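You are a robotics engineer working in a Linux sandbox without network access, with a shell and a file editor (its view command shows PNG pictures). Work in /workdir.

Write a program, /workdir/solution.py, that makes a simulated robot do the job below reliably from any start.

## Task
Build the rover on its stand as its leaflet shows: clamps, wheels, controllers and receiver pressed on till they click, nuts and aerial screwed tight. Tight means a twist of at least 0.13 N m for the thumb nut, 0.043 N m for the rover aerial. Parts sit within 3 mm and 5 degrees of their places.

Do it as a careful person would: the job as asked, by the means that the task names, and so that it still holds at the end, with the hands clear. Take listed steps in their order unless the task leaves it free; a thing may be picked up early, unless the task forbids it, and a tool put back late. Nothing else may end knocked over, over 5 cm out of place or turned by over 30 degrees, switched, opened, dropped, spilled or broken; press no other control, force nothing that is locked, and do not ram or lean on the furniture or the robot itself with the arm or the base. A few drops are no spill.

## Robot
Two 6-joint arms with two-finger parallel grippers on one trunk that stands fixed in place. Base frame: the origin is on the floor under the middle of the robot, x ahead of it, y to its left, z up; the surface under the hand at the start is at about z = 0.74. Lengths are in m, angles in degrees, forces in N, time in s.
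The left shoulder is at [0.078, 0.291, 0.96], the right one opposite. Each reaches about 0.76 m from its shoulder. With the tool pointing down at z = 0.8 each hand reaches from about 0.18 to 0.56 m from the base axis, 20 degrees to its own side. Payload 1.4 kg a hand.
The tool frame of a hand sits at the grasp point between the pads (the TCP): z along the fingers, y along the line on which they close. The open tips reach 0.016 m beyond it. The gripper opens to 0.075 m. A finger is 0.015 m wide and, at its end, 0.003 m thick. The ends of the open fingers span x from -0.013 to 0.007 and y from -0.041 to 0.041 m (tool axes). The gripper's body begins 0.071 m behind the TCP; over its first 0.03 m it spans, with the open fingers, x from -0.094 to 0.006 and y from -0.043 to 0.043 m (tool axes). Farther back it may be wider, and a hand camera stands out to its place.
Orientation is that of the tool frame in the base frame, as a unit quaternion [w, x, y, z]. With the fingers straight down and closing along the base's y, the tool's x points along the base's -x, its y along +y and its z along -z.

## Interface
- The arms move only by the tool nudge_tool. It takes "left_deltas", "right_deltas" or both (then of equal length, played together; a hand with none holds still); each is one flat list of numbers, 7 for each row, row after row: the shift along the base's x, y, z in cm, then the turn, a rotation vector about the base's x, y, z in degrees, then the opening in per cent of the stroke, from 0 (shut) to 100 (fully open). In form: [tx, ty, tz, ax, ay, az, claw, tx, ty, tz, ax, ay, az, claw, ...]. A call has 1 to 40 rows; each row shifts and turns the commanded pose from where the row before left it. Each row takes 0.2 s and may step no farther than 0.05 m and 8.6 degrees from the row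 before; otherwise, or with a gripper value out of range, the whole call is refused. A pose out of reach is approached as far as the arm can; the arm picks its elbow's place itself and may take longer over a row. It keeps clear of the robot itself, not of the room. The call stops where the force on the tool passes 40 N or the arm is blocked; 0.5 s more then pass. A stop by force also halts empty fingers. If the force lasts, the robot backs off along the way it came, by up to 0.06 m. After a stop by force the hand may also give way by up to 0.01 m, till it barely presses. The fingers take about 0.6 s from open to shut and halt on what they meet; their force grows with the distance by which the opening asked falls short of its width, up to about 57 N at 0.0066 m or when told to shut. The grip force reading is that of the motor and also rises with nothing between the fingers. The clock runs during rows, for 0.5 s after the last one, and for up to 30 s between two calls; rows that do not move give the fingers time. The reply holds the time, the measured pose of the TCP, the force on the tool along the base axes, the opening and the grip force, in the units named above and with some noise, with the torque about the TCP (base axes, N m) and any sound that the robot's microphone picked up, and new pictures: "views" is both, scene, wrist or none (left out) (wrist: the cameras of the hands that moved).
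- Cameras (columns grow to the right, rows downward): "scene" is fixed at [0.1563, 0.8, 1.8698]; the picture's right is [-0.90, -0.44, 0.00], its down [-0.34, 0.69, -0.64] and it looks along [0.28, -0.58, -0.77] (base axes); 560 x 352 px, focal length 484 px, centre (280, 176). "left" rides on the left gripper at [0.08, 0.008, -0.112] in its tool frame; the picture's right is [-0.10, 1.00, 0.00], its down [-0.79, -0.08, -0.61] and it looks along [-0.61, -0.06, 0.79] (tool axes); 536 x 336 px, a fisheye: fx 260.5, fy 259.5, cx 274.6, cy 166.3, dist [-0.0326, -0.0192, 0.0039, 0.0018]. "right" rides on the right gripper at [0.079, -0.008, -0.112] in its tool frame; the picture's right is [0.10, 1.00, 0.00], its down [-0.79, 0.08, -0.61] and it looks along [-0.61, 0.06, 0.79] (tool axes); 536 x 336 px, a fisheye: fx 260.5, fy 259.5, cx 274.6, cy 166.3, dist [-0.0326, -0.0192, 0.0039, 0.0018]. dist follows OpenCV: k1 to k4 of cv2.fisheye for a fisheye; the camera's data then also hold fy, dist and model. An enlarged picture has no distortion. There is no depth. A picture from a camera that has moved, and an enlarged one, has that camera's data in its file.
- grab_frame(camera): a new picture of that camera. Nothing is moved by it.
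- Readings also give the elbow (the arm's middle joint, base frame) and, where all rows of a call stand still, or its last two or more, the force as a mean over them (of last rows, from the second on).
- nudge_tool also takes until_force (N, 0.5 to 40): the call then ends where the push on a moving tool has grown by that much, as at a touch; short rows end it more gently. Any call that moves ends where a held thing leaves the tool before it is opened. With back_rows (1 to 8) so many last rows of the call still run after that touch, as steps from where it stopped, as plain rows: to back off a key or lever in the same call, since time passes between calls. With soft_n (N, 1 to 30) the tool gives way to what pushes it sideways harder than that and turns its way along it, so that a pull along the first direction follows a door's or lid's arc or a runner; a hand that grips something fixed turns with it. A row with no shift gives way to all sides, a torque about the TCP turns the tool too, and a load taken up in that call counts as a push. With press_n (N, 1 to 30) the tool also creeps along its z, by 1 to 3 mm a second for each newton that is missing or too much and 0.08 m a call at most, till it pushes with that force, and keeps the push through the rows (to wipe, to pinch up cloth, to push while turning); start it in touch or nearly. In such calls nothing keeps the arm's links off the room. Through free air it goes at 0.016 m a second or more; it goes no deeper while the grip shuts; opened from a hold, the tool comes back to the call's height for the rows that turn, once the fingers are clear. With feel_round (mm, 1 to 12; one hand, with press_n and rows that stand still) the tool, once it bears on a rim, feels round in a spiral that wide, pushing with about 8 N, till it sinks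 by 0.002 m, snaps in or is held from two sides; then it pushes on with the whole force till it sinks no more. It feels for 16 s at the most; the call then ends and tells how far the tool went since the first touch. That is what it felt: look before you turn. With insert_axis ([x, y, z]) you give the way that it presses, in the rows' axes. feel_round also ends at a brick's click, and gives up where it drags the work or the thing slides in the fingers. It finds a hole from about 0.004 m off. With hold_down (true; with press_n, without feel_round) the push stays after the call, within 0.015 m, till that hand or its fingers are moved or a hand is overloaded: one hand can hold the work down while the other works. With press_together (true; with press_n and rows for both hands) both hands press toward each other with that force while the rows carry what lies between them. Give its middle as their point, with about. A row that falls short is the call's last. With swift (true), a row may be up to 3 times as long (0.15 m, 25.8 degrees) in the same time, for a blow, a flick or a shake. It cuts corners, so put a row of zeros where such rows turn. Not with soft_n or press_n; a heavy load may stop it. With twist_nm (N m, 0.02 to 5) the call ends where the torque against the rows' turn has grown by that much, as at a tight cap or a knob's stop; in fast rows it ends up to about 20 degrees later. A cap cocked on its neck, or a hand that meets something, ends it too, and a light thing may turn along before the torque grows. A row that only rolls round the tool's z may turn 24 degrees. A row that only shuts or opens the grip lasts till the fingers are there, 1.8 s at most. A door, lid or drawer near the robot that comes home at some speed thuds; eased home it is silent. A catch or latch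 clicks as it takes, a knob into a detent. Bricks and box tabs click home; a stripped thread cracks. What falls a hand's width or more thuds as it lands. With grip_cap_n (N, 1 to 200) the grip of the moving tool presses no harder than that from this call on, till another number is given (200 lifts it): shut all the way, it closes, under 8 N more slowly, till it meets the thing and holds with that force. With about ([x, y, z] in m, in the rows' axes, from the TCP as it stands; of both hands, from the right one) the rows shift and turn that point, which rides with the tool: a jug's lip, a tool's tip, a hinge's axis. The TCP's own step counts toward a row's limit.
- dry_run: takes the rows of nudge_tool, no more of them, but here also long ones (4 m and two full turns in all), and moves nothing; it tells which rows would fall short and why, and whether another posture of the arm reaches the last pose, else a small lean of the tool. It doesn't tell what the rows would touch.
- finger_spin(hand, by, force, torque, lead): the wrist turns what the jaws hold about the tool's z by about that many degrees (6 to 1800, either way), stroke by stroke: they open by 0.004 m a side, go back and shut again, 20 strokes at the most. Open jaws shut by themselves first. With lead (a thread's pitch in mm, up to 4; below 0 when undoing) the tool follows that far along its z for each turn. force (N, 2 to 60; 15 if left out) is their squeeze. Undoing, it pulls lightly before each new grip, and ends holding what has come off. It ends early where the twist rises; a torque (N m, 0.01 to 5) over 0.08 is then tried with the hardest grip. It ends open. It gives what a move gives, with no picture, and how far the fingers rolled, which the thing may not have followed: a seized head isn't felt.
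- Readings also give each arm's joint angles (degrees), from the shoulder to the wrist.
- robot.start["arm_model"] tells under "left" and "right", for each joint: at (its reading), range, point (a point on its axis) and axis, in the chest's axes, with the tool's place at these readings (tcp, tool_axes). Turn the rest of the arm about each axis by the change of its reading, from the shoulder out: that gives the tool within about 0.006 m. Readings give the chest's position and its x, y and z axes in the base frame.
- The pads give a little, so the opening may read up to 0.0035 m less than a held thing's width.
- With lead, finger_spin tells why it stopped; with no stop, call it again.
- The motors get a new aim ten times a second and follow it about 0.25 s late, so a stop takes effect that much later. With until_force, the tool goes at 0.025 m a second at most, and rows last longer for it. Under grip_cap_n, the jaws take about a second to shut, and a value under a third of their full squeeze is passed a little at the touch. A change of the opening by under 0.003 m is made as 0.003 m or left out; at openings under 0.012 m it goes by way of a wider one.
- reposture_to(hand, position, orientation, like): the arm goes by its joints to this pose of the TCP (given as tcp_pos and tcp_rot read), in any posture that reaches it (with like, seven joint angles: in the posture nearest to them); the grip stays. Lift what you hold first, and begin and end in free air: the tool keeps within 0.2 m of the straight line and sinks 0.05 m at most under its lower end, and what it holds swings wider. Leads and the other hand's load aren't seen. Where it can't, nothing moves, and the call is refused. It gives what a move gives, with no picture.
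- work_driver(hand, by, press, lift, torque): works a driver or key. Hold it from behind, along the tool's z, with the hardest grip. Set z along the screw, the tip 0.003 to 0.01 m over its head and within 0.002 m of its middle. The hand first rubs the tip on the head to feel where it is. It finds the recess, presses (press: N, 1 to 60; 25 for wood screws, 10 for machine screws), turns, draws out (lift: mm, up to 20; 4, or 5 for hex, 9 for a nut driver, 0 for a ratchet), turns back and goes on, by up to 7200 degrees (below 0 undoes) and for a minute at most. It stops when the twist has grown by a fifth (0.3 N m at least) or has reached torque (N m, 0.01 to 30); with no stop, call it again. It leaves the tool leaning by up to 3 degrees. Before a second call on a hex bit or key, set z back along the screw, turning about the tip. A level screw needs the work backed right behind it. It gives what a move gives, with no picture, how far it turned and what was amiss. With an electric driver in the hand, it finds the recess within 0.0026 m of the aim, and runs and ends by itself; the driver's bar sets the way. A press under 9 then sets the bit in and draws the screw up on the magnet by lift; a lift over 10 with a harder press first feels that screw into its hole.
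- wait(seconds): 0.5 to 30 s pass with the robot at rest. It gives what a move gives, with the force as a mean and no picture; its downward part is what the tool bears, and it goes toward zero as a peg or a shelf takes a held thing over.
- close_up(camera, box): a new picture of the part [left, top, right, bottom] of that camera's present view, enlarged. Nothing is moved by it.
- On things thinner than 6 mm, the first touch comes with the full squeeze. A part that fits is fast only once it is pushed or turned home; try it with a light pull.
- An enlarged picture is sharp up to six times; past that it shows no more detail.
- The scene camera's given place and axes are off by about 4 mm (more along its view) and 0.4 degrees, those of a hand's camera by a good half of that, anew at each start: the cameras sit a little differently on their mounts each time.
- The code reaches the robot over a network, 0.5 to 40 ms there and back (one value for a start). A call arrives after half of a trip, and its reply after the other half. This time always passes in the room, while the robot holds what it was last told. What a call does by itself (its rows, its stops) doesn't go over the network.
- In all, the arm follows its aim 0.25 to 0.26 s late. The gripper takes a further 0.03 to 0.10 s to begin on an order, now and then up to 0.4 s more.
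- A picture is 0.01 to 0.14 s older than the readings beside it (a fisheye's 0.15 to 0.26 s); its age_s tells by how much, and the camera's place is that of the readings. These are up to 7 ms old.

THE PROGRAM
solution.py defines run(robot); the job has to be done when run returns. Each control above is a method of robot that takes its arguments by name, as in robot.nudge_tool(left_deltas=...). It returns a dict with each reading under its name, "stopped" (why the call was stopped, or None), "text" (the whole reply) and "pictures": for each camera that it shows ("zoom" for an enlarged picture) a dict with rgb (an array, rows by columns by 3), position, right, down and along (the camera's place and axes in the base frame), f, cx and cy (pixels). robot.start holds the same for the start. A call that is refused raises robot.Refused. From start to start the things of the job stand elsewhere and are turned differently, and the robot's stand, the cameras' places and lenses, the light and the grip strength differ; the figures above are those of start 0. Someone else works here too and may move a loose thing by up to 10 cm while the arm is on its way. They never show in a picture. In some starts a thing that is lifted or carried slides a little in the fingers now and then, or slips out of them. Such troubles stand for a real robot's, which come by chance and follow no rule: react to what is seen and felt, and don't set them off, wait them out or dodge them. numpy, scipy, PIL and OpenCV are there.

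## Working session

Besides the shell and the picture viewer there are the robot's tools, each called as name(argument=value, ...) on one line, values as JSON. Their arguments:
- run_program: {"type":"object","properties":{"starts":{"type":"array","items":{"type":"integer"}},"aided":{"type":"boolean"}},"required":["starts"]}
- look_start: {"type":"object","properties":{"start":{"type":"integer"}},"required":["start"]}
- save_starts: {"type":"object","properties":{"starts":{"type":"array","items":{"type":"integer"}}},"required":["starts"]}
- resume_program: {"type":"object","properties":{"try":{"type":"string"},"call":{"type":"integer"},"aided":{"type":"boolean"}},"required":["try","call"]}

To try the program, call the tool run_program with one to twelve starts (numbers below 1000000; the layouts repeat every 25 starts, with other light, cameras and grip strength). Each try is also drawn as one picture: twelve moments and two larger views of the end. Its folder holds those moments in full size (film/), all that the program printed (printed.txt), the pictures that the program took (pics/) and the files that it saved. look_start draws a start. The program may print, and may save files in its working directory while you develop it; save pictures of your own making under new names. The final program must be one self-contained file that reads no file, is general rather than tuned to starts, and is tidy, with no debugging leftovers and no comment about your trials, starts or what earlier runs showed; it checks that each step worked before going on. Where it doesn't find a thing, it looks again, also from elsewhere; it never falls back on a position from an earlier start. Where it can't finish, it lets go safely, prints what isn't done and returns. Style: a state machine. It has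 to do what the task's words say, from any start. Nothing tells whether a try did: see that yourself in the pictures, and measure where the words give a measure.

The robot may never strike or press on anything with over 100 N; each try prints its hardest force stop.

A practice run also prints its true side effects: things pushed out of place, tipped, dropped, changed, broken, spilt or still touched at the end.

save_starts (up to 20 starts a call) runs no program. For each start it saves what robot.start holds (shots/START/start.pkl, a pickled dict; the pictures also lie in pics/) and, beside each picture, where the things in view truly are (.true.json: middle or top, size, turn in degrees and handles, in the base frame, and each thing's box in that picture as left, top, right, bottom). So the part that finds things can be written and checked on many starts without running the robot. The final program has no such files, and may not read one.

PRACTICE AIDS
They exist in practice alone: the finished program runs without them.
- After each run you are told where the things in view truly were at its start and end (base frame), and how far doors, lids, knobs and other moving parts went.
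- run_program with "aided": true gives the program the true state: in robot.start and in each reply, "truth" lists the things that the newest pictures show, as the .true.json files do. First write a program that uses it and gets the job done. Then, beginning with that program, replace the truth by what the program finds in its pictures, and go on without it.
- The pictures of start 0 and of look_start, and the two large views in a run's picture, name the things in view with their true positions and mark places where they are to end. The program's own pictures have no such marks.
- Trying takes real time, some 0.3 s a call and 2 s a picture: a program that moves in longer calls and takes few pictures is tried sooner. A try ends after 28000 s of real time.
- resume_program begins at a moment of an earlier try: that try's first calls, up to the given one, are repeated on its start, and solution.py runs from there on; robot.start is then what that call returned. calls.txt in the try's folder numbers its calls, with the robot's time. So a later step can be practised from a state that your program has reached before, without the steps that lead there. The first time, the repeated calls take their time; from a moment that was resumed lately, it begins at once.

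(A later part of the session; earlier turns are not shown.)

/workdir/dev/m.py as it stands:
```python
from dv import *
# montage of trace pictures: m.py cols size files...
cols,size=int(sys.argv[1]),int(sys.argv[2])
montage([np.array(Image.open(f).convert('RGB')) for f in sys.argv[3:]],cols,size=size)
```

run_program(starts=[26,27,29,32,33,34,25,28,30,31,35,36])

```text
start 26: the program ran to its end; ended at 1094 s after 707 calls; force stops 0; side effects: none; picture: runs/025_start26/film.png
truly, at the start (base frame, m): gear motor middle [0.467, 0.073, 0.75], turned 119.0 degrees; gear motor middle [0.53, -0.193, 0.75], turned 94.0 degrees; gear motor middle [0.583, 0.169, 0.75], turned 126.0 degrees; gear motor middle [0.686, -0.209, 0.75], turned 80.0 degrees; rover battery middle [0.449, -0.057, 0.749], turned 16.0 degrees; rover deck middle [0.64, -0.509, 0.747], turned 143.0 degrees; rover wheel middle [0.54, 0.243, 0.772], turned 113.0 degrees; rover wheel middle [0.53, -0.311, 0.772], turned 115.0 degrees; rover wheel middle [0.54, 0.295, 0.772], turned 113.0 degrees; rover wheel middle [0.538, -0.362, 0.772], turned 115.0 degrees; motor clamp middle [0.743, 0.216, 0.748], turned -43.0 degrees; thumb nut middle [0.425, 0.236, 0.746], turned 87.0 degrees; motor clamp middle [0.436, -0.195, 0.748], turned -36.0 degrees; thumb nut middle [0.611, -0.23, 0.746], turned 81.0 degrees; motor controller middle [0.53, -0.122, 0.748], turned 26.0 degrees; motor controller middle [0.353, -0.164, 0.748], turned 24.0 degrees
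truly, at the end (base frame, m): gear motor middle [0.662, -0.059, 0.783], turned -180.0 degrees; gear motor middle [0.537, 0.01, 0.783], turned 1.0 degrees; gear motor middle [0.661, 0.011, 0.783], turned 106.0 degrees; gear motor middle [0.538, -0.06, 0.783], turned 75.0 degrees; rover battery middle [0.449, -0.057, 0.749], turned 16.0 degrees; rover deck middle [0.586, -0.494, 0.747], turned 144.0 degrees; rover wheel middle [0.661, 0.039, 0.783], turned 5.0 degrees; rover wheel middle [0.539, -0.088, 0.783], turned 176.0 degrees; rover wheel middle [0.537, 0.038, 0.783], turned 2.0 degrees; rover wheel middle [0.657, -0.099, 0.767], turned 133.0 degrees; motor clamp middle [0.538, -0.025, 0.792], turned 91.0 degrees; thumb nut middle [0.425, 0.236, 0.746], turned 87.0 degrees; motor clamp middle [0.662, -0.024, 0.792], turned 89.0 degrees; thumb nut middle [0.611, -0.23, 0.746], turned 81.0 degrees; motor controller middle [0.606, -0.168, 0.748], turned 32.0 degrees; motor controller middle [0.357, -0.162, 0.748], turned 25.0 degrees
Setback: the motor does not go into its seat
SKIPPED 7 wheel
The rover is built.

start 27: the program ran to its end; ended at 809 s after 481 calls; force stops 0; side effects: none; picture: runs/025_start27/film.png
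truly, at the start (base frame, m): gear motor middle [0.478, 0.09, 0.75], turned 60.0 degrees; gear motor middle [0.463, -0.251, 0.75], turned 81.0 degrees; gear motor middle [0.532, 0.097, 0.75], turned 98.0 degrees; gear motor middle [0.627, -0.216, 0.75], turned 100.0 degrees; rover battery middle [0.474, -0.019, 0.749], turned 60.0 degrees; rover deck middle [0.738, -0.524, 0.747], turned -142.0 degrees; rover wheel middle [0.514, 0.189, 0.772], turned 112.0 degrees; rover wheel middle [0.528, -0.326, 0.772], turned 106.0 degrees; rover wheel middle [0.516, 0.241, 0.772], turned 112.0 degrees; rover wheel middle [0.529, -0.378, 0.772], turned 106.0 degrees; motor clamp middle [0.331, 0.207, 0.748], turned -106.0 degrees; thumb nut middle [0.459, 0.425, 0.746], turned 83.0 degrees; motor clamp middle [0.543, -0.228, 0.748], turned 136.0 degrees; thumb nut middle [0.422, -0.401, 0.746], turned -178.0 degrees; motor controller middle [0.672, 0.099, 0.748], turned 136.0 degrees; motor controller middle [0.709, -0.278, 0.748], turned -32.0 degrees
truly, at the end (base frame, m): gear motor middle [0.539, -0.111, 0.783], turned -178.0 degrees; gear motor middle [0.663, -0.108, 0.783], turned 90.0 degrees; gear motor middle [0.537, -0.041, 0.783], turned 93.0 degrees; gear motor middle [0.661, -0.038, 0.783], turned 2.0 degrees; rover battery middle [0.474, -0.019, 0.749], turned 60.0 degrees; rover deck middle [0.627, -0.555, 0.747], turned -142.0 degrees; rover wheel middle [0.66, -0.01, 0.783], turned 3.0 degrees; rover wheel middle [0.54, -0.139, 0.783], turned 2.0 degrees; rover wheel middle [0.536, -0.013, 0.783], turned 5.0 degrees; rover wheel middle [0.663, -0.136, 0.783], turned 2.0 degrees; motor clamp middle [0.662, -0.074, 0.792], turned 89.0 degrees; thumb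 nut middle [0.459, 0.425, 0.746], turned 83.0 degrees; motor clamp middle [0.538, -0.076, 0.792], turned 92.0 degrees; thumb nut middle [0.422, -0.401, 0.746], turned -178.0 degrees; motor controller middle [0.621, 0.111, 0.748], turned 151.0 degrees; motor controller middle [0.709, -0.278, 0.748], turned -32.0 degrees
The rover is built.

start 29: the program ran to its end; ended at 780 s after 478 calls; force stops 0; side effects: none; picture: runs/025_start29/film.png
truly, at the start (base frame, m): gear motor middle [0.424, 0.116, 0.75], turned 88.0 degrees; gear motor middle [0.574, -0.158, 0.75], turned 83.0 degrees; gear motor middle [0.517, 0.161, 0.75], turned 107.0 degrees; gear motor middle [0.507, -0.172, 0.75], turned 63.0 degrees; rover battery middle [0.622, 0.163, 0.749], turned 60.0 degrees; rover deck middle [0.585, -0.388, 0.747], turned -97.0 degrees; rover wheel middle [0.507, 0.292, 0.772], turned 116.0 degrees; rover wheel middle [0.495, -0.257, 0.772], turned 105.0 degrees; rover wheel middle [0.504, 0.344, 0.772], turned 116.0 degrees; rover wheel middle [0.494, -0.309, 0.772], turned 105.0 degrees; motor clamp middle [0.72, 0.424, 0.748], turned -152.0 degrees; thumb nut middle [0.359, 0.347, 0.746], turned -83.0 degrees; motor clamp middle [0.319, -0.202, 0.748], turned 87.0 degrees; thumb nut middle [0.561, -0.507, 0.746], turned -117.0 degrees; motor controller middle [0.371, -0.354, 0.748], turned 104.0 degrees; motor controller middle [0.659, -0.18, 0.748], turned 118.0 degrees
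truly, at the end (base frame, m): gear motor middle [0.489, 0.061, 0.783], turned 90.0 degrees; gear motor middle [0.487, -0.008, 0.783], turned 87.0 degrees; gear motor middle [0.613, 0.058, 0.783], turned 91.0 degrees; gear motor middle [0.611, -0.011, 0.783], turned 87.0 degrees; rover battery middle [0.622, 0.163, 0.749], turned 60.0 degrees; rover deck middle [0.585, -0.388, 0.747], turned -97.0 degrees; rover wheel middle [0.49, 0.089, 0.783], turned 0.0 degrees; rover wheel middle [0.61, -0.04, 0.783], turned -1.0 degrees; rover wheel middle [0.614, 0.087, 0.783], turned 179.0 degrees; rover wheel middle [0.487, -0.037, 0.783], turned 178.0 degrees; motor clamp middle [0.488, 0.026, 0.792], turned 90.0 degrees; thumb nut middle [0.359, 0.347, 0.746], turned -83.0 degrees; motor clamp middle [0.612, 0.024, 0.792], turned 90.0 degrees; thumb nut middle [0.561, -0.507, 0.746], turned -117.0 degrees; motor controller middle [0.371, -0.354, 0.748], turned 104.0 degrees; motor controller middle [0.659, -0.18, 0.748], turned 118.0 degrees
Setback: the right arm stopped in row 4 (right hand): the held thing left the tool; the commanded pose is now the measured one
The rover is built.

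start 32: the program ran to its end; ended at 1016 s after 677 calls; force stops 0; side effects: none; picture: runs/025_start32/film.png
truly, at the start (base frame, m): gear motor middle [0.308, -0.025, 0.75], turned 72.0 degrees; gear motor middle [0.292, -0.3, 0.75], turned 124.0 degrees; gear motor middle [0.427, -0.009, 0.75], turned 112.0 degrees; gear motor middle [0.454, -0.349, 0.75], turned 92.0 degrees; rover battery middle [0.503, -0.269, 0.749], turned 90.0 degrees; rover deck middle [0.481, -0.652, 0.747], turned -74.0 degrees; rover wheel middle [0.478, 0.083, 0.772], turned 117.0 degrees; rover wheel middle [0.498, -0.493, 0.772], turned 130.0 degrees; rover wheel middle [0.475, 0.135, 0.772], turned 117.0 degrees; rover wheel middle [0.52, -0.54, 0.772], turned 130.0 degrees; motor clamp middle [0.658, 0.218, 0.748], turned -39.0 degrees; thumb nut middle [0.548, 0.264, 0.746], turned 97.0 degrees; motor clamp middle [0.351, -0.39, 0.748], turned -75.0 degrees; thumb nut middle [0.54, -0.345, 0.746], turned -42.0 degrees; motor controller middle [0.422, -0.281, 0.748], turned -155.0 degrees; motor controller middle [0.514, -0.051, 0.748], turned 70.0 degrees
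truly, at the end (base frame, m): gear motor middle [0.563, -0.142, 0.783], turned 91.0 degrees; gear motor middle [0.437, -0.208, 0.783], turned 87.0 degrees; gear motor middle [0.439, -0.139, 0.783], turned 88.0 degrees; gear motor middle [0.561, -0.211, 0.783], turned 86.0 degrees; rover battery middle [0.503, -0.269, 0.749], turned 90.0 degrees; rover deck middle [0.481, -0.652, 0.747], turned -74.0 degrees; rover wheel middle [0.563, -0.113, 0.783], turned 178.0 degrees; rover wheel middle [0.56, -0.24, 0.783], turned 2.0 degrees; rover wheel middle [0.439, -0.111, 0.783], turned 178.0 degrees; rover wheel middle [0.437, -0.237, 0.783], turned 0.0 degrees; motor clamp middle [0.438, -0.174, 0.793], turned 89.0 degrees; thumb nut middle [0.548, 0.264, 0.746], turned 97.0 degrees; motor clamp middle [0.562, -0.176, 0.792], turned 87.0 degrees; thumb nut middle [0.54, -0.345, 0.746], turned -42.0 degrees; motor controller middle [0.364, -0.273, 0.748], turned 177.0 degrees; motor controller middle [0.514, -0.051, 0.748], turned 70.0 degrees
Setback: the clamp does not go into its seat
The clamp is in its place, but it was not felt or heard to go home.
The rover is built.

start 33: the program ran to its end; ended at 1030 s after 592 calls; force stops 0; side effects: none; picture: runs/025_start33/film.png
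truly, at the start (base frame, m): gear motor middle [0.518, 0.025, 0.75], turned 62.0 degrees; gear motor middle [0.523, -0.301, 0.75], turned 94.0 degrees; gear motor middle [0.67, 0.026, 0.75], turned 120.0 degrees; gear motor middle [0.575, -0.267, 0.75], turned 111.0 degrees; rover battery middle [0.687, -0.279, 0.749], turned 83.0 degrees; rover deck middle [0.452, -0.57, 0.747], turned 51.0 degrees; rover wheel middle [0.561, 0.156, 0.772], turned 115.0 degrees; rover wheel middle [0.548, -0.389, 0.772], turned 108.0 degrees; rover wheel middle [0.559, 0.208, 0.772], turned 115.0 degrees; rover wheel middle [0.549, -0.441, 0.772], turned 108.0 degrees; motor clamp middle [0.41, -0.12, 0.748], turned 1.0 degrees; thumb nut middle [0.351, 0.201, 0.746], turned -54.0 degrees; motor clamp middle [0.426, -0.299, 0.748], turned 177.0 degrees; thumb nut middle [0.42, -0.393, 0.746], turned -179.0 degrees; motor controller middle [0.485, -0.214, 0.748], turned 143.0 degrees; motor controller middle [0.735, -0.099, 0.748], turned -59.0 degrees
truly, at the end (base frame, m): gear motor middle [0.538, -0.089, 0.783], turned 80.0 degrees; gear motor middle [0.662, -0.092, 0.783], turned -2.0 degrees; gear motor middle [0.537, -0.158, 0.783], turned -4.0 degrees; gear motor middle [0.661, -0.161, 0.783], turned 105.0 degrees; rover battery middle [0.687, -0.279, 0.749], turned 83.0 degrees; rover deck middle [0.452, -0.57, 0.747], turned 51.0 degrees; rover wheel middle [0.539, -0.061, 0.783], turned 177.0 degrees; rover wheel middle [0.663, -0.064, 0.783], turned -2.0 degrees; rover wheel middle [0.559, 0.208, 0.773], turned 14.0 degrees; rover wheel middle [0.66, -0.19, 0.783], turned -2.0 degrees; motor clamp middle [0.662, -0.126, 0.792], turned 89.0 degrees; thumb nut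 middle [0.351, 0.201, 0.746], turned -54.0 degrees; motor clamp middle [0.538, -0.124, 0.792], turned 90.0 degrees; thumb nut middle [0.42, -0.393, 0.746], turned -179.0 degrees; motor controller middle [0.485, -0.214, 0.748], turned 143.0 degrees; motor controller middle [0.736, -0.107, 0.748], turned -60.0 degrees
SKIPPED 9 wheel
The rover is built.

start 34: the program ran to its end; ended at 1031 s after 647 calls; force stops 0; side effects: none; picture: runs/025_start34/film.png
truly, at the start (base frame, m): gear motor middle [0.512, 0.066, 0.75], turned 104.0 degrees; gear motor middle [0.641, -0.304, 0.75], turned 53.0 degrees; gear motor middle [0.611, 0.0, 0.75], turned 63.0 degrees; gear motor middle [0.548, -0.253, 0.75], turned 113.0 degrees; rover battery middle [0.742, -0.037, 0.749], turned -6.0 degrees; rover deck middle [0.49, -0.519, 0.747], turned -88.0 degrees; rover wheel middle [0.519, 0.139, 0.772], turned 111.0 degrees; rover wheel middle [0.531, -0.374, 0.772], turned 104.0 degrees; rover wheel middle [0.521, 0.191, 0.772], turned 111.0 degrees; rover wheel middle [0.529, -0.426, 0.772], turned 104.0 degrees; motor clamp middle [0.432, 0.205, 0.748], turned -91.0 degrees; thumb nut middle [0.493, 0.271, 0.746], turned -95.0 degrees; motor clamp middle [0.441, -0.309, 0.748], turned 61.0 degrees; thumb nut middle [0.572, -0.604, 0.746], turned -49.0 degrees; motor controller middle [0.734, 0.074, 0.748], turned -112.0 degrees; motor controller middle [0.463, -0.114, 0.748], turned 112.0 degrees
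truly, at the end (base frame, m): gear motor middle [0.538, -0.158, 0.783], turned -91.0 degrees; gear motor middle [0.661, -0.162, 0.783], turned 88.0 degrees; gear motor middle [0.663, -0.092, 0.783], turned 179.0 degrees; gear motor middle [0.539, -0.088, 0.783], turned -91.0 degrees; rover battery middle [0.715, 0.076, 0.749], turned -4.0 degrees; rover deck middle [0.49, -0.519, 0.747], turned -88.0 degrees; rover wheel middle [0.664, -0.063, 0.783], turned 179.0 degrees; rover wheel middle [0.537, -0.186, 0.783], turned 177.0 degrees; rover wheel middle [0.54, -0.06, 0.783], turned 3.0 degrees; rover wheel middle [0.66, -0.19, 0.783], turned -1.0 degrees; motor clamp middle [0.662, -0.126, 0.792], turned 86.0 degrees; thumb nut middle [0.493, 0.271, 0.746], turned -95.0 degrees; motor clamp middle [0.538, -0.124, 0.792], turned 89.0 degrees; thumb nut middle [0.572, -0.604, 0.746], turned -49.0 degrees; motor controller middle [0.627, 0.066, 0.748], turned -82.0 degrees; motor controller middle [0.463, -0.114, 0.748], turned 112.0 degrees
Setback: the right arm stopped in row 4 (right hand): the held thing left the tool; the commanded pose is now the measured one
Setback: the wheel sits badly in the fingers
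Setback: the wheel sits badly in the fingers
The rover is built.

start 25: the program ran to its end; ended at 1785 s after 945 calls; force stops 0; side effects: none; picture: runs/025_start25/film.png
truly, at the start (base frame, m): gear motor middle [0.42, 0.017, 0.75], turned 115.0 degrees; gear motor middle [0.437, -0.166, 0.75], turned 77.0 degrees; gear motor middle [0.495, 0.072, 0.75], turned 111.0 degrees; gear motor middle [0.53, -0.283, 0.75], turned 72.0 degrees; rover battery middle [0.337, 0.133, 0.749], turned 116.0 degrees; rover deck middle [0.735, -0.522, 0.747], turned -112.0 degrees; rover wheel middle [0.557, 0.202, 0.772], turned 106.0 degrees; rover wheel middle [0.552, -0.353, 0.772], turned 105.0 degrees; rover wheel middle [0.564, 0.254, 0.772], turned 106.0 degrees; rover wheel middle [0.552, -0.405, 0.772], turned 105.0 degrees; motor clamp middle [0.69, 0.186, 0.753], turned 155.0 degrees; thumb nut middle [0.476, 0.163, 0.746], turned -152.0 degrees; motor clamp middle [0.687, -0.171, 0.748], turned -167.0 degrees; thumb nut middle [0.356, -0.375, 0.746], turned -65.0 degrees; motor controller middle [0.705, -0.297, 0.748], turned -41.0 degrees; motor controller middle [0.63, 0.076, 0.748], turned 177.0 degrees
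truly, at the end (base frame, m): gear motor middle [0.42, 0.017, 0.75], turned 115.0 degrees; gear motor middle [0.437, -0.166, 0.75], turned 77.0 degrees; gear motor middle [0.495, 0.072, 0.75], turned 111.0 degrees; gear motor middle [0.53, -0.283, 0.75], turned 72.0 degrees; rover battery middle [0.6, -0.075, 0.782], turned 89.0 degrees; rover deck middle [0.601, -0.075, 0.813], turned -91.0 degrees; rover wheel middle [0.557, 0.202, 0.772], turned 106.0 degrees; rover wheel middle [0.552, -0.353, 0.772], turned 105.0 degrees; rover wheel middle [0.564, 0.254, 0.772], turned 106.0 degrees; rover wheel middle [0.552, -0.405, 0.772], turned 105.0 degrees; motor clamp middle [0.69, 0.186, 0.753], turned 155.0 degrees; thumb nut middle [0.644, -0.076, 0.815], turned 153.0 degrees; motor clamp middle [0.687, -0.171, 0.748], turned -167.0 degrees; thumb nut middle [0.557, -0.074, 0.815], turned 62.0 degrees; motor controller middle [0.586, -0.07, 0.82], turned 88.0 degrees; motor controller middle [0.617, -0.076, 0.818], turned 89.0 degrees
SKIPPED 15 controller
SKIPPED 17 aerial
The rover is built.

start 28: the program ran to its end; ended at 1739 s after 1029 calls; force stops 0; side effects: none; picture: runs/025_start28/film.png
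truly, at the start (base frame, m): gear motor middle [0.349, 0.1, 0.75], turned 85.0 degrees; gear motor middle [0.387, -0.129, 0.75], turned 82.0 degrees; gear motor middle [0.531, 0.198, 0.75], turned 92.0 degrees; gear motor middle [0.47, -0.152, 0.75], turned 60.0 degrees; rover battery middle [0.444, -0.048, 0.749], turned -179.0 degrees; rover deck middle [0.492, -0.45, 0.747], turned -154.0 degrees; rover wheel middle [0.617, 0.195, 0.772], turned 136.0 degrees; rover wheel middle [0.483, -0.232, 0.772], turned 104.0 degrees; rover wheel middle [0.597, 0.243, 0.772], turned 136.0 degrees; rover wheel middle [0.48, -0.284, 0.772], turned 104.0 degrees; motor clamp middle [0.442, 0.224, 0.748], turned -145.0 degrees; thumb nut middle [0.412, 0.044, 0.746], turned 41.0 degrees; motor clamp middle [0.579, -0.237, 0.753], turned 98.0 degrees; thumb nut middle [0.671, -0.315, 0.746], turned 86.0 degrees; motor controller middle [0.644, -0.144, 0.748], turned 145.0 degrees; motor controller middle [0.48, 0.115, 0.748], turned -38.0 degrees
truly, at the end (base frame, m): gear motor middle [0.349, 0.1, 0.75], turned 85.0 degrees; gear motor middle [0.387, -0.129, 0.75], turned 82.0 degrees; gear motor middle [0.531, 0.198, 0.75], turned 92.0 degrees; gear motor middle [0.47, -0.152, 0.75], turned 60.0 degrees; rover battery middle [0.551, 0.024, 0.782], turned 90.0 degrees; rover deck middle [0.55, 0.024, 0.813], turned -89.0 degrees; rover wheel middle [0.618, 0.195, 0.773], turned 94.0 degrees; rover wheel middle [0.483, -0.232, 0.772], turned 103.0 degrees; rover wheel middle [0.597, 0.243, 0.773], turned 67.0 degrees; rover wheel middle [0.48, -0.284, 0.772], turned 103.0 degrees; motor clamp middle [0.442, 0.224, 0.748], turned -145.0 degrees; thumb nut middle [0.507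, 0.024, 0.815], turned 67.0 degrees; motor clamp middle [0.57, -0.238, 0.753], turned 100.0 degrees; thumb nut middle [0.594, 0.025, 0.815], turned 111.0 degrees; motor controller middle [0.534, 0.024, 0.818], turned 90.0 degrees; motor controller middle [0.566, 0.024, 0.818], turned -89.0 degrees
Setback: the receiver does not go into its seat
Setback: the aerial sits badly in the fingers
SKIPPED 17 aerial
The rover is built.

start 30: the program ran to its end; ended at 1137 s after 586 calls; force stops 0; side effects: none; picture: runs/025_start30/film.png
truly, at the start (base frame, m): gear motor middle [0.455, -0.025, 0.75], turned 87.0 degrees; gear motor middle [0.35, -0.228, 0.75], turned 117.0 degrees; gear motor middle [0.523, 0.0, 0.75], turned 75.0 degrees; gear motor middle [0.568, -0.366, 0.75], turned 120.0 degrees; rover battery middle [0.393, -0.072, 0.749], turned -159.0 degrees; rover deck middle [0.432, -0.662, 0.747], turned -30.0 degrees; rover wheel middle [0.478, 0.083, 0.772], turned 111.0 degrees; rover wheel middle [0.542, -0.442, 0.772], turned 97.0 degrees; rover wheel middle [0.48, 0.135, 0.772], turned 111.0 degrees; rover wheel middle [0.534, -0.494, 0.772], turned 97.0 degrees; motor clamp middle [0.67, 0.104, 0.748], turned -85.0 degrees; thumb nut middle [0.579, -0.052, 0.746], turned 51.0 degrees; motor clamp middle [0.659, -0.315, 0.748], turned -163.0 degrees; thumb nut middle [0.455, -0.334, 0.746], turned 85.0 degrees; motor controller middle [0.448, -0.499, 0.748], turned -179.0 degrees; motor controller middle [0.589, -0.268, 0.748], turned -103.0 degrees
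truly, at the end (base frame, m): gear motor middle [0.455, -0.025, 0.75], turned 87.0 degrees; gear motor middle [0.35, -0.228, 0.75], turned 117.0 degrees; gear motor middle [0.523, 0.0, 0.75], turned 75.0 degrees; gear motor middle [0.568, -0.366, 0.75], turned 120.0 degrees; rover battery middle [0.551, -0.175, 0.782], turned 91.0 degrees; rover deck middle [0.551, -0.176, 0.813], turned -89.0 degrees; rover wheel middle [0.478, 0.083, 0.772], turned 111.0 degrees; rover wheel middle [0.542, -0.442, 0.772], turned 97.0 degrees; rover wheel middle [0.48, 0.135, 0.772], turned 111.0 degrees; rover wheel middle [0.534, -0.494, 0.772], turned 97.0 degrees; motor clamp middle [0.67, 0.104, 0.748], turned -85.0 degrees; thumb nut middle [0.507, -0.176, 0.815], turned 53.0 degrees; motor clamp middle [0.659, -0.315, 0.748], turned -163.0 degrees; thumb nut middle [0.594, -0.174, 0.815], turned 25.0 degrees; motor controller middle [0.535, -0.176, 0.818], turned -88.0 degrees; motor controller middle [0.567, -0.176, 0.818], turned -89.0 degrees
The rover is built.

start 31: the program ran to its end; ended at 1443 s after 734 calls; force stops 0; side effects: none; picture: runs/025_start31/film.png
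truly, at the start (base frame, m): gear motor middle [0.351, -0.107, 0.75], turned 74.0 degrees; gear motor middle [0.472, -0.299, 0.75], turned 98.0 degrees; gear motor middle [0.458, -0.051, 0.75], turned 127.0 degrees; gear motor middle [0.575, -0.363, 0.75], turned 84.0 degrees; rover battery middle [0.346, 0.23, 0.749], turned 137.0 degrees; rover deck middle [0.627, -0.612, 0.747], turned -95.0 degrees; rover wheel middle [0.49, 0.093, 0.772], turned 113.0 degrees; rover wheel middle [0.547, -0.445, 0.772], turned 101.0 degrees; rover wheel middle [0.49, 0.145, 0.772], turned 113.0 degrees; rover wheel middle [0.543, -0.497, 0.772], turned 101.0 degrees; motor clamp middle [0.58, -0.071, 0.748], turned -179.0 degrees; thumb nut middle [0.52, 0.008, 0.746], turned -119.0 degrees; motor clamp middle [0.667, -0.226, 0.748], turned 107.0 degrees; thumb nut middle [0.305, -0.379, 0.746], turned 132.0 degrees; motor controller middle [0.403, -0.424, 0.748], turned 4.0 degrees; motor controller middle [0.398, -0.28, 0.748], turned 135.0 degrees
truly, at the end (base frame, m): gear motor middle [0.351, -0.107, 0.75], turned 74.0 degrees; gear motor middle [0.472, -0.299, 0.75], turned 98.0 degrees; gear motor middle [0.458, -0.051, 0.75], turned 127.0 degrees; gear motor middle [0.575, -0.363, 0.75], turned 84.0 degrees; rover battery middle [0.55, -0.175, 0.782], turned 91.0 degrees; rover deck middle [0.549, -0.176, 0.813], turned -89.0 degrees; rover wheel middle [0.49, 0.093, 0.772], turned 113.0 degrees; rover wheel middle [0.547, -0.445, 0.772], turned 101.0 degrees; rover wheel middle [0.49, 0.145, 0.772], turned 113.0 degrees; rover wheel middle [0.543, -0.497, 0.772], turned 101.0 degrees; motor clamp middle [0.58, -0.071, 0.748], turned -179.0 degrees; thumb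 nut middle [0.593, -0.174, 0.815], turned -155.0 degrees; motor clamp middle [0.636, -0.348, 0.748], turned 93.0 degrees; thumb nut middle [0.506, -0.176, 0.815], turned -129.0 degrees; motor controller middle [0.565, -0.176, 0.818], turned 91.0 degrees; motor controller middle [0.533, -0.176, 0.818], turned 90.0 degrees
SKIPPED 17 aerial
The rover is built.

start 35: the program ran to its end; ended at 1982 s after 1394 calls; force stops 0; side effects: none; picture: runs/025_start35/film.png
truly, at the start (base frame, m): gear motor middle [0.348, -0.01, 0.75], turned 67.0 degrees; gear motor middle [0.603, -0.195, 0.75], turned 88.0 degrees; gear motor middle [0.607, 0.101, 0.75], turned 127.0 degrees; gear motor middle [0.513, -0.234, 0.75], turned 62.0 degrees; rover battery middle [0.763, 0.188, 0.749], turned -165.0 degrees; rover deck middle [0.553, -0.531, 0.747], turned -79.0 degrees; rover wheel middle [0.509, 0.178, 0.772], turned 122.0 degrees; rover wheel middle [0.422, -0.379, 0.772], turned 100.0 degrees; rover wheel middle [0.501, 0.23, 0.772], turned 122.0 degrees; rover wheel middle [0.417, -0.43, 0.772], turned 100.0 degrees; motor clamp middle [0.314, 0.199, 0.748], turned -114.0 degrees; thumb nut middle [0.457, 0.331, 0.746], turned 162.0 degrees; motor clamp middle [0.679, -0.154, 0.748], turned -105.0 degrees; thumb nut middle [0.582, -0.295, 0.746], turned 167.0 degrees; motor controller middle [0.387, -0.135, 0.748], turned -58.0 degrees; motor controller middle [0.449, -0.176, 0.748], turned 114.0 degrees
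truly, at the end (base frame, m): gear motor middle [0.348, -0.01, 0.75], turned 67.0 degrees; gear motor middle [0.601, -0.194, 0.75], turned 108.0 degrees; gear motor middle [0.607, 0.101, 0.75], turned 127.0 degrees; gear motor middle [0.513, -0.234, 0.75], turned 62.0 degrees; rover battery middle [0.551, -0.075, 0.782], turned 91.0 degrees; rover deck middle [0.551, -0.076, 0.813], turned -89.0 degrees; rover wheel middle [0.509, 0.178, 0.772], turned 122.0 degrees; rover wheel middle [0.422, -0.379, 0.772], turned 100.0 degrees; rover wheel middle [0.501, 0.23, 0.772], turned 122.0 degrees; rover wheel middle [0.417, -0.43, 0.772], turned 100.0 degrees; motor clamp middle [0.314, 0.199, 0.748], turned -114.0 degrees; thumb nut middle [0.507, -0.076, 0.815], turned 39.0 degrees; motor clamp middle [0.624, -0.201, 0.748], turned -115.0 degrees; thumb nut middle [0.594, -0.075, 0.815], turned -164.0 degrees; motor controller middle [0.535, -0.076, 0.818], turned -89.0 degrees; motor controller middle [0.567, -0.076, 0.818], turned 91.0 degrees
Setback: the right arm stopped in row 22 (right hand): the arm was blocked; the commanded pose is now the measured one
Setback: the right arm stopped in row 2 (right hand): the arm was blocked; the commanded pose is now the measured one
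Setback: the aerial sits badly in the fingers
Setback: the aerial is out of reach
Setback: the aerial is out of reach
Setback: the aerial is out of reach
Setback: the aerial is out of reach
Setback: the aerial is out of reach
Setback: the aerial is out of reach
Setback: the aerial is out of reach
Setback: the aerial is out of reach
Setback: the aerial is out of reach
SKIPPED 17 aerial
The rover is built.

start 36: the program ran to its end; ended at 1176 s after 669 calls; force stops 0; side effects: none; picture: runs/025_start36/film.png
truly, at the start (base frame, m): gear motor middle [0.58, -0.001, 0.75], turned 106.0 degrees; gear motor middle [0.37, -0.25, 0.75], turned 102.0 degrees; gear motor middle [0.516, 0.018, 0.75], turned 91.0 degrees; gear motor middle [0.471, -0.354, 0.75], turned 106.0 degrees; rover battery middle [0.375, -0.019, 0.749], turned 36.0 degrees; rover deck middle [0.625, -0.665, 0.747], turned -138.0 degrees; rover wheel middle [0.51, 0.091, 0.772], turned 123.0 degrees; rover wheel middle [0.485, -0.434, 0.772], turned 109.0 degrees; rover wheel middle [0.501, 0.142, 0.772], turned 123.0 degrees; rover wheel middle [0.487, -0.486, 0.772], turned 109.0 degrees; motor clamp middle [0.413, 0.209, 0.748], turned -147.0 degrees; thumb nut middle [0.482, -0.076, 0.746], turned 48.0 degrees; motor clamp middle [0.595, -0.31, 0.748], turned -68.0 degrees; thumb nut middle [0.663, -0.463, 0.746], turned 170.0 degrees; motor controller middle [0.435, -0.237, 0.748], turned 119.0 degrees; motor controller middle [0.317, -0.42, 0.748], turned -145.0 degrees
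truly, at the end (base frame, m): gear motor middle [0.58, -0.001, 0.75], turned 106.0 degrees; gear motor middle [0.37, -0.25, 0.75], turned 102.0 degrees; gear motor middle [0.516, 0.018, 0.75], turned 91.0 degrees; gear motor middle [0.471, -0.354, 0.75], turned 106.0 degrees; rover battery middle [0.55, -0.176, 0.782], turned -89.0 degrees; rover deck middle [0.55, -0.175, 0.813], turned -90.0 degrees; rover wheel middle [0.51, 0.091, 0.772], turned 123.0 degrees; rover wheel middle [0.485, -0.434, 0.772], turned 109.0 degrees; rover wheel middle [0.501, 0.142, 0.772], turned 123.0 degrees; rover wheel middle [0.487, -0.486, 0.772], turned 109.0 degrees; motor clamp middle [0.413, 0.209, 0.748], turned -147.0 degrees; thumb nut middle [0.593, -0.175, 0.815], turned -13.0 degrees; motor clamp middle [0.595, -0.31, 0.748], turned -68.0 degrees; thumb nut middle [0.506, -0.176, 0.815], turned -173.0 degrees; motor controller middle [0.566, -0.175, 0.818], turned 90.0 degrees; motor controller middle [0.534, -0.175, 0.818], turned -90.0 degrees
The rover is built.
```

```bash
cd /workdir; cat > /tmp/s.sh <<'EOF'
#!/bin/bash
# s.sh run start seat [pattern]
awk -v s="$3" '/STATE/{p=($5==s)} p' /workdir/runs/$1_start$2/log.txt | grep -E "${4:-.}" | sed 's/  */ /g' | cut -c1-${W:-150}
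EOF
chmod +x /tmp/s.sh; for n in 25 28 31 35; do echo "== $n"; /tmp/s.sh 025 $n 17 "STATE|TROUBLE|ROUTE|aim|grip |MISFIT|ARC|SKIP" | grep -v stroke | head -24; done
```

```text
== 25
[647 1218s] STATE plan 17 aerial
[647 1218s] ROUTE left 12.2 staged 0.45 [501.14 348.31 745.85]
[647 1218s] STATE inspect 17 aerial
[649 1223s] STATE plan 17 aerial
[649 1223s] ROUTE left 12.2 staged 0.45 [498.33 351.25 749.01]
[649 1223s] STATE take 17 aerial
[657 1232s] grip 11.8 for 12.2 [ 0.09 -0.01 0.25 -0.24 0.67 -0.2 ]
[660 1235s] STATE stage 17 aerial
[667 1248s] STATE plan 17 aerial
[667 1248s] ROUTE right 12.2 0.44 [438.46 69.07 742.24]
[667 1248s] STATE inspect 17 aerial
[670 1256s] STATE plan 17 aerial
[670 1256s] ROUTE right 12.2 0.58 [440.27 64.68 738.91]
[670 1256s] STATE take 17 aerial
[675 1263s] grip 11.8 for 12.2 [ 0.06 0.04 -0.12 0.67 -0.48 -0.21]
[678 1266s] STATE fit 17 aerial
[680 1269s] aim 32.84 [-1.06 -3.15 0. ] room 39.89 12.69
[682 1271s] aim 10.51 [-1.27 -1.74 0. ] room 40.8 12.64
[697 1286s] aim 2.49 [-0.98 0.54 0. ] room 41.37 12.3
[714 1302s] aim 2.48 [-1.55 0.19 0. ] room 41.66 12.67
[737 1323s] aim 2.42 [-3.1 0.21 0. ] room 41.95 12.81
[754 1338s] aim -0.68 [-2.04 -1.63 0. ] room 41.93 12.92
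[758 1346s] STATE check 17 aerial
[768 1373s] STATE search 17 aerial
== 28
[610 1102s] STATE plan 17 aerial
[610 1102s] ROUTE left 12.2 0.52 [529.24 407.86 743.15]
[610 1102s] STATE inspect 17 aerial
[612 1107s] STATE plan 17 aerial
[612 1107s] ROUTE left 12.2 0.39 [531.6 416.1 745.42]
[612 1107s] STATE take 17 aerial
[620 1117s] grip 11.8 for 12.2 [-0.11 0.03 0.17 0.25 1.43 0.33]
[623 1120s] STATE fit 17 aerial
[625 1124s] aim 33.1 [ 3.16 -4.48 0. ] room 41.36 -8.72
[625 1124s] TROUBLE the aerial sits badly in the fingers
[625 1124s] STATE recover 17 aerial
[633 1138s] STATE plan 17 aerial
[633 1138s] ROUTE left 12.2 0.62 [538.09 417.09 753.26]
[633 1138s] STATE inspect 17 aerial
[637 1147s] STATE search 17 aerial
[639 1149s] STATE plan 17 aerial
[639 1149s] STATE drag 17 aerial
[641 1152s] STATE plan 17 aerial
[641 1152s] ROUTE left 12.2 3.0 [539.96 417.46 748.01]
[641 1152s] STATE take 17 aerial
[650 1166s] grip 11.7 for 12.2 [-0.27 -1.74 0.2 2.49 -0.01 6.24]
[653 1169s] STATE fit 17 aerial
[655 1177s] aim 26.61 [-6.66 0. 0. ] room 48.85 17.67
[657 1180s] aim 6.9 [-4.08 1.04 0. ] room 48.95 15.79
== 31
[544 1044s] STATE plan 17 aerial
[544 1044s] ROUTE left 12.2 staged 0.27 [534.17 269.95 749.78]
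[544 1044s] STATE inspect 17 aerial
[547 1055s] STATE plan 17 aerial
[547 1055s] ROUTE left 12.2 staged 0.27 [535.43 269.81 748.69]
[547 1055s] STATE take 17 aerial
[552 1064s] grip 11.9 for 12.2 [-0.01 0.47 0.19 -1.53 -0.11 -2.03]
[555 1067s] STATE stage 17 aerial
[562 1080s] STATE plan 17 aerial
[562 1080s] ROUTE right 12.2 0.26 [439.93 45.76 739.15]
[562 1080s] STATE inspect 17 aerial
[565 1088s] STATE plan 17 aerial
[565 1088s] ROUTE right 12.2 0.26 [437.57 42.8 738.47]
[565 1088s] STATE take 17 aerial
[572 1097s] grip 11.9 for 12.2 [ 0.1 0.1 -0.09 -0.33 -0.16 -2.88]
[575 1100s] STATE fit 17 aerial
[577 1105s] aim 34.91 [-3.6 -4.62 0. ] room 43.01 4.78
[579 1108s] aim 7.15 [-3.42 -0.42 0. ] room 45.32 5.57
[592 1122s] aim 0.03 [ 2.59 -1.21 0. ] room 49.52 4.6
[596 1129s] STATE check 17 aerial
[605 1148s] MISFIT aerial [35.08 22.51 1.61] 12.93 0.37
[605 1148s] STATE plan 17 aerial
[605 1148s] ROUTE right 12.2 staged 0.42 [ 655.23 -151.95 815.51]
[605 1148s] STATE take 17 aerial
== 35
[1317 1801s] STATE plan 17 aerial
[1317 1801s] ROUTE left 12.2 2.15 [574.48 321.08 744.57]
[1317 1801s] STATE inspect 17 aerial
[1319 1811s] STATE plan 17 aerial
[1319 1811s] ROUTE left 12.2 2.17 [571.45 318.92 745.91]
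[1319 1811s] STATE take 17 aerial
[1324 1818s] grip 12.0 for 12.2 [ 0.07 -0.12 -0.02 1.26 0.2 -1.07]
[1327 1821s] STATE fit 17 aerial
[1329 1825s] aim 31.56 [-0.22 -0.41 0. ] room 34.7 -5.42
[1329 1825s] TROUBLE the aerial sits badly in the fingers
[1329 1825s] STATE recover 17 aerial
[1337 1838s] STATE plan 17 aerial
[1337 1838s] ROUTE left 12.2 2.5 [572.81 321.2 753.57]
[1337 1838s] STATE inspect 17 aerial
[1341 1847s] STATE search 17 aerial
[1343 1849s] STATE plan 17 aerial
[1343 1849s] ROUTE left 12.2 2.5 [571.15 316.65 742.83]
[1343 1849s] STATE inspect 17 aerial
[1347 1856s] STATE search 17 aerial
[1349 1858s] STATE plan 17 aerial
[1349 1858s] ROUTE left 12.2 2.49 [504.04 316.53 739.92]
[1349 1858s] STATE inspect 17 aerial
[1353 1869s] STATE search 17 aerial
[1355 1871s] STATE plan 17 aerial
```

```bash
cd /workdir; for n in 30 36; do echo "== $n"; /tmp/s.sh 025 $n 17 "STATE|TROUBLE|aim|grip|MISFIT|ARC|SKIP|stop|heard|advance" | tail -n 22 | cut -c1-200; done; cat /tmp/l.sh; ls runs/025_start31/tr | grep jpg | awk -F_ '$1+0>=544 && $1+0<=605' | tr '\n' ' '
```

```text
== 30
[520 995s] STATE check 17 aerial
[521 995s] MISFIT aerial [ 1.12 -0.06 2.01] 1.1 0.85
[521 995s] STATE fasten 17 aerial
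[524 1003s] ARC right 8 49.78 2.01
[526 1008s] stroke grip 10 w 12.1 at [-0.28 -0.15 -0.18] end 14 15 [ 0.45 -0.34 0.02 -0.05 1.06 -0.78] T [0.01 0.02 0.09] None
[531 1018s] stroke grip 10 w 12.4 at [ 0.05 -0.72 0.41] end 14 15 [ 0.27 -0.5 0.24 0.42 -0.27 0.38] T [0.06 0.05 0.08] None
[535 1028s] stroke grip 10 w 12.1 at [0.51 1.58 1.55] end 14 15 [ 0.31 -0.4 0.23 1.25 -0.56 1.03] T [ 0.03 -0.01 0.01] None
[540 1038s] stroke grip 10 w 12.2 at [ 0.09 -1.21 -2.85] end 14 15 [ 0.56 -0.23 0.19 0.07 0.01 -3.36] T [0.05 0.02 0.09] None
[545 1049s] stroke grip 10 w 12.1 at [ 0.34 -1.46 -0.14] end 14 15 [ 0.26 -0.01 0.7 -0.04 -0.19 -0.79] T [0.11 0.03 0.11] None
[551 1060s] stroke grip 28 w 11.9 at [-0.29 -1.91 0.06] end 14 15 [ 0.34 -0.09 0.47 -0.23 0.72 -1.68] T [ 0.07 -0.01 0.1 ] None
[555 1074s] stroke grip 28 w 11.9 at [ 0.1 -0.05 0.26] end 14 15 [ 0.15 -0.56 0.45 0.72 0.94 -0.25] T [0.11 0. 0.09] None
[559 1086s] stroke grip 28 w 11.9 at [ 0.21 1.15 -0.47] end 14 15 [ 0.1 -0.65 0.47 0.78 0.33 -0.69] T [0.04 0.05 0.05] None
[564 1098s] stroke grip 28 w 11.7 at [ 0.06 -1.66 1.4 ] end 14 15 [ 0.3 -0.18 0.48 0.33 -0.19 0.53] T [-0.02 -0.1 0.05] None
[568 1111s] stroke grip 28 w 11.9 at [-0.21 1.39 0.14] end 14 15 [ 0.37 -0.15 0.33 1.06 -0.18 -0.01] T [ 0.1 -0.01 0.08] None
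[573 1120s] ! nudge_tool stopped: stopped in row 4 (right hand): the torque grew by the amount asked; the commanded pose is now the measured one
[573 1120s] stroke grip 28 w 11.7 at [ 0.47 -0.76 0.78] end 3 15 [ 0.27 -0.52 -0.4 -0.25 0.05 0.45] T [-0.01 0. -0.06] stopped in row 4 (right hand): 
[580 1126s] ! nudge_tool stopped: stopped in row 2 (right hand): the torque grew by the amount asked; the commanded pose is now the measured one
[580 1126s] stroke grip 28 w 12.1 at [ 0.11 -0.87 -0.62] end 0 15 [-0.02 0.13 -3.02 -0.48 -0.02 -1.44] T [ 0.02 -0.07 -0.07] stopped in row 2 (right h
[584 1131s] STATE check 17 aerial
[585 1131s] MISFIT aerial [ 0.46 -0.41 -0.72] 0.35 0.81
[585 1131s] STATE accept 17 aerial
[585 1131s] STATE choose 17 aerial
== 36
[586 1038s] ARC right 7 44.0 3.34
[589 1042s] stroke grip 10 w 12.2 at [ 0.96 -0.56 -1.13] end 12 13 [ 0.53 -0.12 -0.19 -0.09 1.33 -1.91] T [ 0.1 -0.05 0.08] None
[595 1052s] stroke grip 10 w 12.6 at [-0.49 -0.85 -0.03] end 12 13 [ 0.26 0.22 0.27 -1.42 -0.61 -1.23] T [ 0.04 -0.09 0.05] None
[599 1060s] stroke grip 10 w 12.4 at [ 0.48 0.57 -2.45] end 12 13 [ 0.58 0.35 -0.11 -0.35 -1.19 -3.14] T [ 0.16 -0.09 0.09] None
[603 1068s] stroke grip 10 w 12.6 at [ 0.97 -0.09 -3.98] end 12 13 [ 0.7 -0.06 -0.01 -0.56 -0.79 -4.02] T [0.06 0.13 0.09] None
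[608 1078s] stroke grip 10 w 12.2 at [ 0.01 -2.03 -1.49] end 12 13 [ 0.83 -0.04 0.31 -1.21 0.25 -2.54] T [0.06 0.16 0.13] None
[612 1086s] stroke grip 10 w 12.2 at [ 0.66 0.37 -2.9 ] end 12 13 [ 0.67 -0.16 -0. -0.04 -2.31 -3.47] T [0.02 0.16 0.02] None
[618 1096s] stroke grip 10 w 12.6 at [ 0.27 -1.78 -2.71] end 12 13 [ 0.56 0.02 0.07 0.1 -1.38 -3.82] T [ 0.17 -0.12 0.09] None
[624 1106s] stroke grip 10 w 12.2 at [ 1.11 -0.74 -0.02] end 12 13 [ 0.41 -0.2 0.02 0.88 -1.13 -0.38] T [0.19 0.16 0.06] None
[628 1114s] stroke grip 10 w 11.7 at [1.95 1.1 3.03] end 12 13 [ 0.36 -0.72 -0.19 2.08 -3.6 2.89] T [ 0.02 -0.05 0.02] None
[633 1124s] stroke grip 10 w 12.2 at [ 0.51 -1.27 -1.29] end 12 13 [ 0.6 -0.25 0.11 -0.02 -2.2 -2.4 ] T [-0.01 -0.11 0.09] None
[639 1133s] stroke grip 10 w 12.1 at [ 0.8 -2.11 -0.29] end 12 13 [ 0.48 -0.36 0.05 0.14 -0.45 -1.36] T [ 0.06 -0.02 0.06] None
[645 1143s] stroke grip 10 w 12.2 at [ 0.49 -1.81 1.93] end 12 13 [ 0.18 -0.19 0.57 -0.95 0.74 1.42] T [ 0.08 -0.04 0.15] None
[651 1152s] stroke grip 10 w 12.4 at [ 0.14 -1.21 -3.16] end 12 13 [ 0.49 -0.07 0.18 0.67 -2.04 -3.2 ] T [0.14 0.01 0.15] None
[656 1159s] ! nudge_tool stopped: stopped in row 2 (right hand): the torque grew by the amount asked; the commanded pose is now the measured one
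[656 1159s] stroke grip 28 w 11.9 at [-0.01 -1.85 1.15] end 0 13 [ 0.16 -0.13 -1.01 1.13 -1.54 1.42] T [-0.01 -0.31 -0.04] stopped in row 2 (right han
[663 1166s] ! nudge_tool stopped: stopped in row 2 (right hand): the torque grew by the amount asked; the commanded pose is now the measured one
[663 1166s] stroke grip 28 w 11.7 at [ 1.91 -1.42 -0.55] end 0 13 [-0.2 -0.28 -2.23 1.36 0.46 -0.81] T [ 0.05 -0.23 -0.09] stopped in row 2 (right han
[667 1170s] STATE check 17 aerial
[668 1170s] MISFIT aerial [ 0.34 0.2 -0.66] 1.65 0.79
[668 1170s] STATE accept 17 aerial
[668 1170s] STATE choose 17 aerial
# l.sh run start from to : list traces
ls /workdir/runs/$1_start$2/tr/*.jpg | awk -F/ -v a=$3 -v b=$4 '{n=substr($NF,1,4)+0; if(n>=a&&n<=b) print}' | grep "${5:-.}"
0544_chassis.jpg 0544_deck.jpg 0544_receiver.jpg 0544x_receiver.jpg 0544xx_receiver.jpg 0547_aerial.jpg 0550_aerial.jpg 0555_aerial.jpg 0557_aerial.jpg 0565_aerial.jpg 0568_aerial.jpg 0575_aerial.jpg 0577_aerial.jpg 0577_chassis.jpg 0577_deck.jpg 0579_aerial.jpg 0579_chassis.jpg 0579_deck.jpg 0592_aerial.jpg 0592_chassis.jpg 0592_deck.jpg 0597_aerial.jpg 0597_chassis.jpg 0597_deck.jpg 0597x_aerial.jpg 0597xx_aerial.jpg 0599_aerial.jpg 0599_chassis.jpg 0599_deck.jpg 0599x_aerial.jpg 0599xx_aerial.jpg 0601_aerial.jpg 0601_chassis.jpg 0601_deck.jpg 0601x_aerial.jpg 0601xx_aerial.jpg 0603_aerial.jpg 0603_chassis.jpg 0603_deck.jpg 0603x_aerial.jpg 0603xx_aerial.jpg 0605_aerial.jpg 0605_chassis.jpg 0605_deck.jpg 0605x_aerial.jpg 0605xx_aerial.jpg 
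```

```bash
cd /workdir/runs; python ../dev/m.py 4 400 025_start31/tr/{0577_aerial,0579_aerial,0592_aerial,0597_aerial}.jpg 025_start28/tr/0625_aerial.jpg 025_start35/tr/1329_aerial.jpg 025_start25/tr/0754_aerial.jpg 025_start25/tr/0759_aerial.jpg; /tmp/s.sh 025 31 17 | sed -n '/STATE fit/,/STATE check/p' | head -30; /tmp/s.sh 025 25 17 "advance|pushed|aim|see aerial" | sed -n '7,50p' | cut -c1-100 | tail -n 32
```

```text
[575 1100s] STATE fit 17 aerial
[577 1105s] see aerial found 0.87 sure 0.8 surprise 15.1 moved [-2.09 3.54 -0.14 -2.98 -2.6 2.13]
[577 1105s] see chassis found 0.67 sure 0.0 surprise 27.8 moved [ 0.26 -0.27 0.62 0.08 1.77 -0.82]
[577 1105s] see deck found 0.76 sure 0.65 surprise 3.0 moved [ 0.07 -0.02 0.33 -0.04 -0.42 0.15]
[577 1105s] aim 34.91 [-3.6 -4.62 0. ] room 43.01 4.78
[579 1108s] see aerial found 0.87 sure 0.77 surprise 0.6 moved [-1.11 1.55 -0.22 -0.66 -0.33 0.15]
[579 1108s] see chassis found 0.63 sure 0.0 surprise 2.6 moved [ 0.34 -0.19 1.03 1.11 0.54 -0.66]
[579 1108s] see deck found 0.6 sure 0.46 surprise 0.2 moved [-0.01 0.04 0. -0.01 -0.06 0.05]
[579 1108s] aim 7.15 [-3.42 -0.42 0. ] room 45.32 5.57
[584 1115s] advance 4.61 [0.75 0.48 0. ]
[585 1116s] pushed (3,) 3.96 [0.72 0.79 0. ]
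[587 1118s] advance 4.81 [0.59 1. 0. ]
[588 1119s] pushed (3,) 2.02 [1.12 0.36 0. ]
[589 1120s] advance -0.38 [ 1.76 -0.08 0. ]
[592 1122s] see aerial found 0.86 sure 0.71 surprise 1.6 moved [-1.11 1.67 -0.27 -0.38 0.2 0.62]
[592 1122s] see chassis found 0.66 sure 0.0 surprise 2.5 moved [-0.38 -0.48 0.77 0.1 1.82 -1.7 ]
[592 1122s] see deck found 0.66 sure 0.52 surprise 0.7 moved [-0.07 -0.04 -0.1 -0.04 -0.1 0.06]
[592 1122s] aim 0.03 [ 2.59 -1.21 0. ] room 49.52 4.6
[596 1129s] STATE check 17 aerial
[697 1286s] aim 2.49 [-0.98 0.54 0. ] room 41.37 12.3
[702 1291s] advance 2.62 [-0.07 0.05 0. ]
[703 1292s] pushed (3,) 2.32 [-0.19 -0.32 0. ]
[706 1295s] advance 2.62 [1.57 0.24 0. ]
[707 1296s] pushed (3,) 1.51 [1.16 0.12 0. ]
[709 1298s] advance 2.83 [-0.39 -0.19 0. ]
[710 1299s] advance 2.6 [0.27 0. 0. ]
[711 1300s] pushed (3,) 1.21 [-0.2 -0.36 0. ]
[714 1302s] see aerial found 0.95 sure 0.89 surprise 0.2 moved [-0.3 0.28 0.1 -0.12 -0.28 -0.29]
[714 1302s] aim 2.48 [-1.55 0.19 0. ] room 41.66 12.67
[719 1307s] advance 2.47 [ 0.49 -0.69 0. ]
[720 1308s] pushed (3,) 1.88 [ 0.1 -2.01 0. ]
[725 1312s] advance 2.92 [-0. 1.13 0. ]
[726 1313s] pushed (3,) 1.21 [-0.87 1.11 0. ]
[727 1315s] advance 2.51 [0.81 1.22 0. ]
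[728 1316s] pushed (3,) 1.41 [-0.03 1.07 0. ]
[733 1320s] advance 2.27 [-0.32 -0.24 0. ]
[734 1321s] pushed (3,) 1.17 [-0.84 -0.4 0. ]
[737 1323s] see aerial found 0.93 sure 0.87 surprise 0.5 moved [-0.08 0.06 0.1 -0.01 -0.41 0.42]
[737 1323s] aim 2.42 [-3.1 0.21 0. ] room 41.95 12.81
[741 1327s] advance 2.87 [0.19 0.67 0. ]
[742 1328s] pushed (3,) 1.97 [-0.34 0.12 0. ]
[747 1332s] advance 2.73 [-0.28 0.86 0. ]
[748 1334s] pushed (3,) 1.62 [-1.32 0.87 0. ]
[750 1336s] advance 2.69 [-0.23 -0.4 0. ]
[751 1337s] pushed (3,) -0.87 [-2.98 -1.8 0. ]
[754 1338s] see aerial found 0.95 sure 0.91 surprise 0.0 moved [ 0.05 -0.1 0.06 -0.04 -0. -0.17]
[754 1338s] aim -0.68 [-2.04 -1.63 0. ] room 41.93 12.92
[759 1346s] see aerial found 0.46 sure 0.07 surprise 15.4 moved [ 0.38 0.1 0.08 0.14 -2.14 5.57]
[759 1346s] see aerial found 0.47 sure 0.13 surprise 8.8 moved [ 1.38 0.93 -0.22 -0.39 -4.29 -0.63]
[759 1346s] see aerial found 0.51 sure 0.08 surprise 24.2 moved [ -0.09 9.66 1.9 -10.62 12.63 16.79]
[761 1351s] see aerial found 0.32 sure 0.02 surprise 7.3 moved [-1.07 -1.1 -0.02 0.02 -0.21 -7.79]
```

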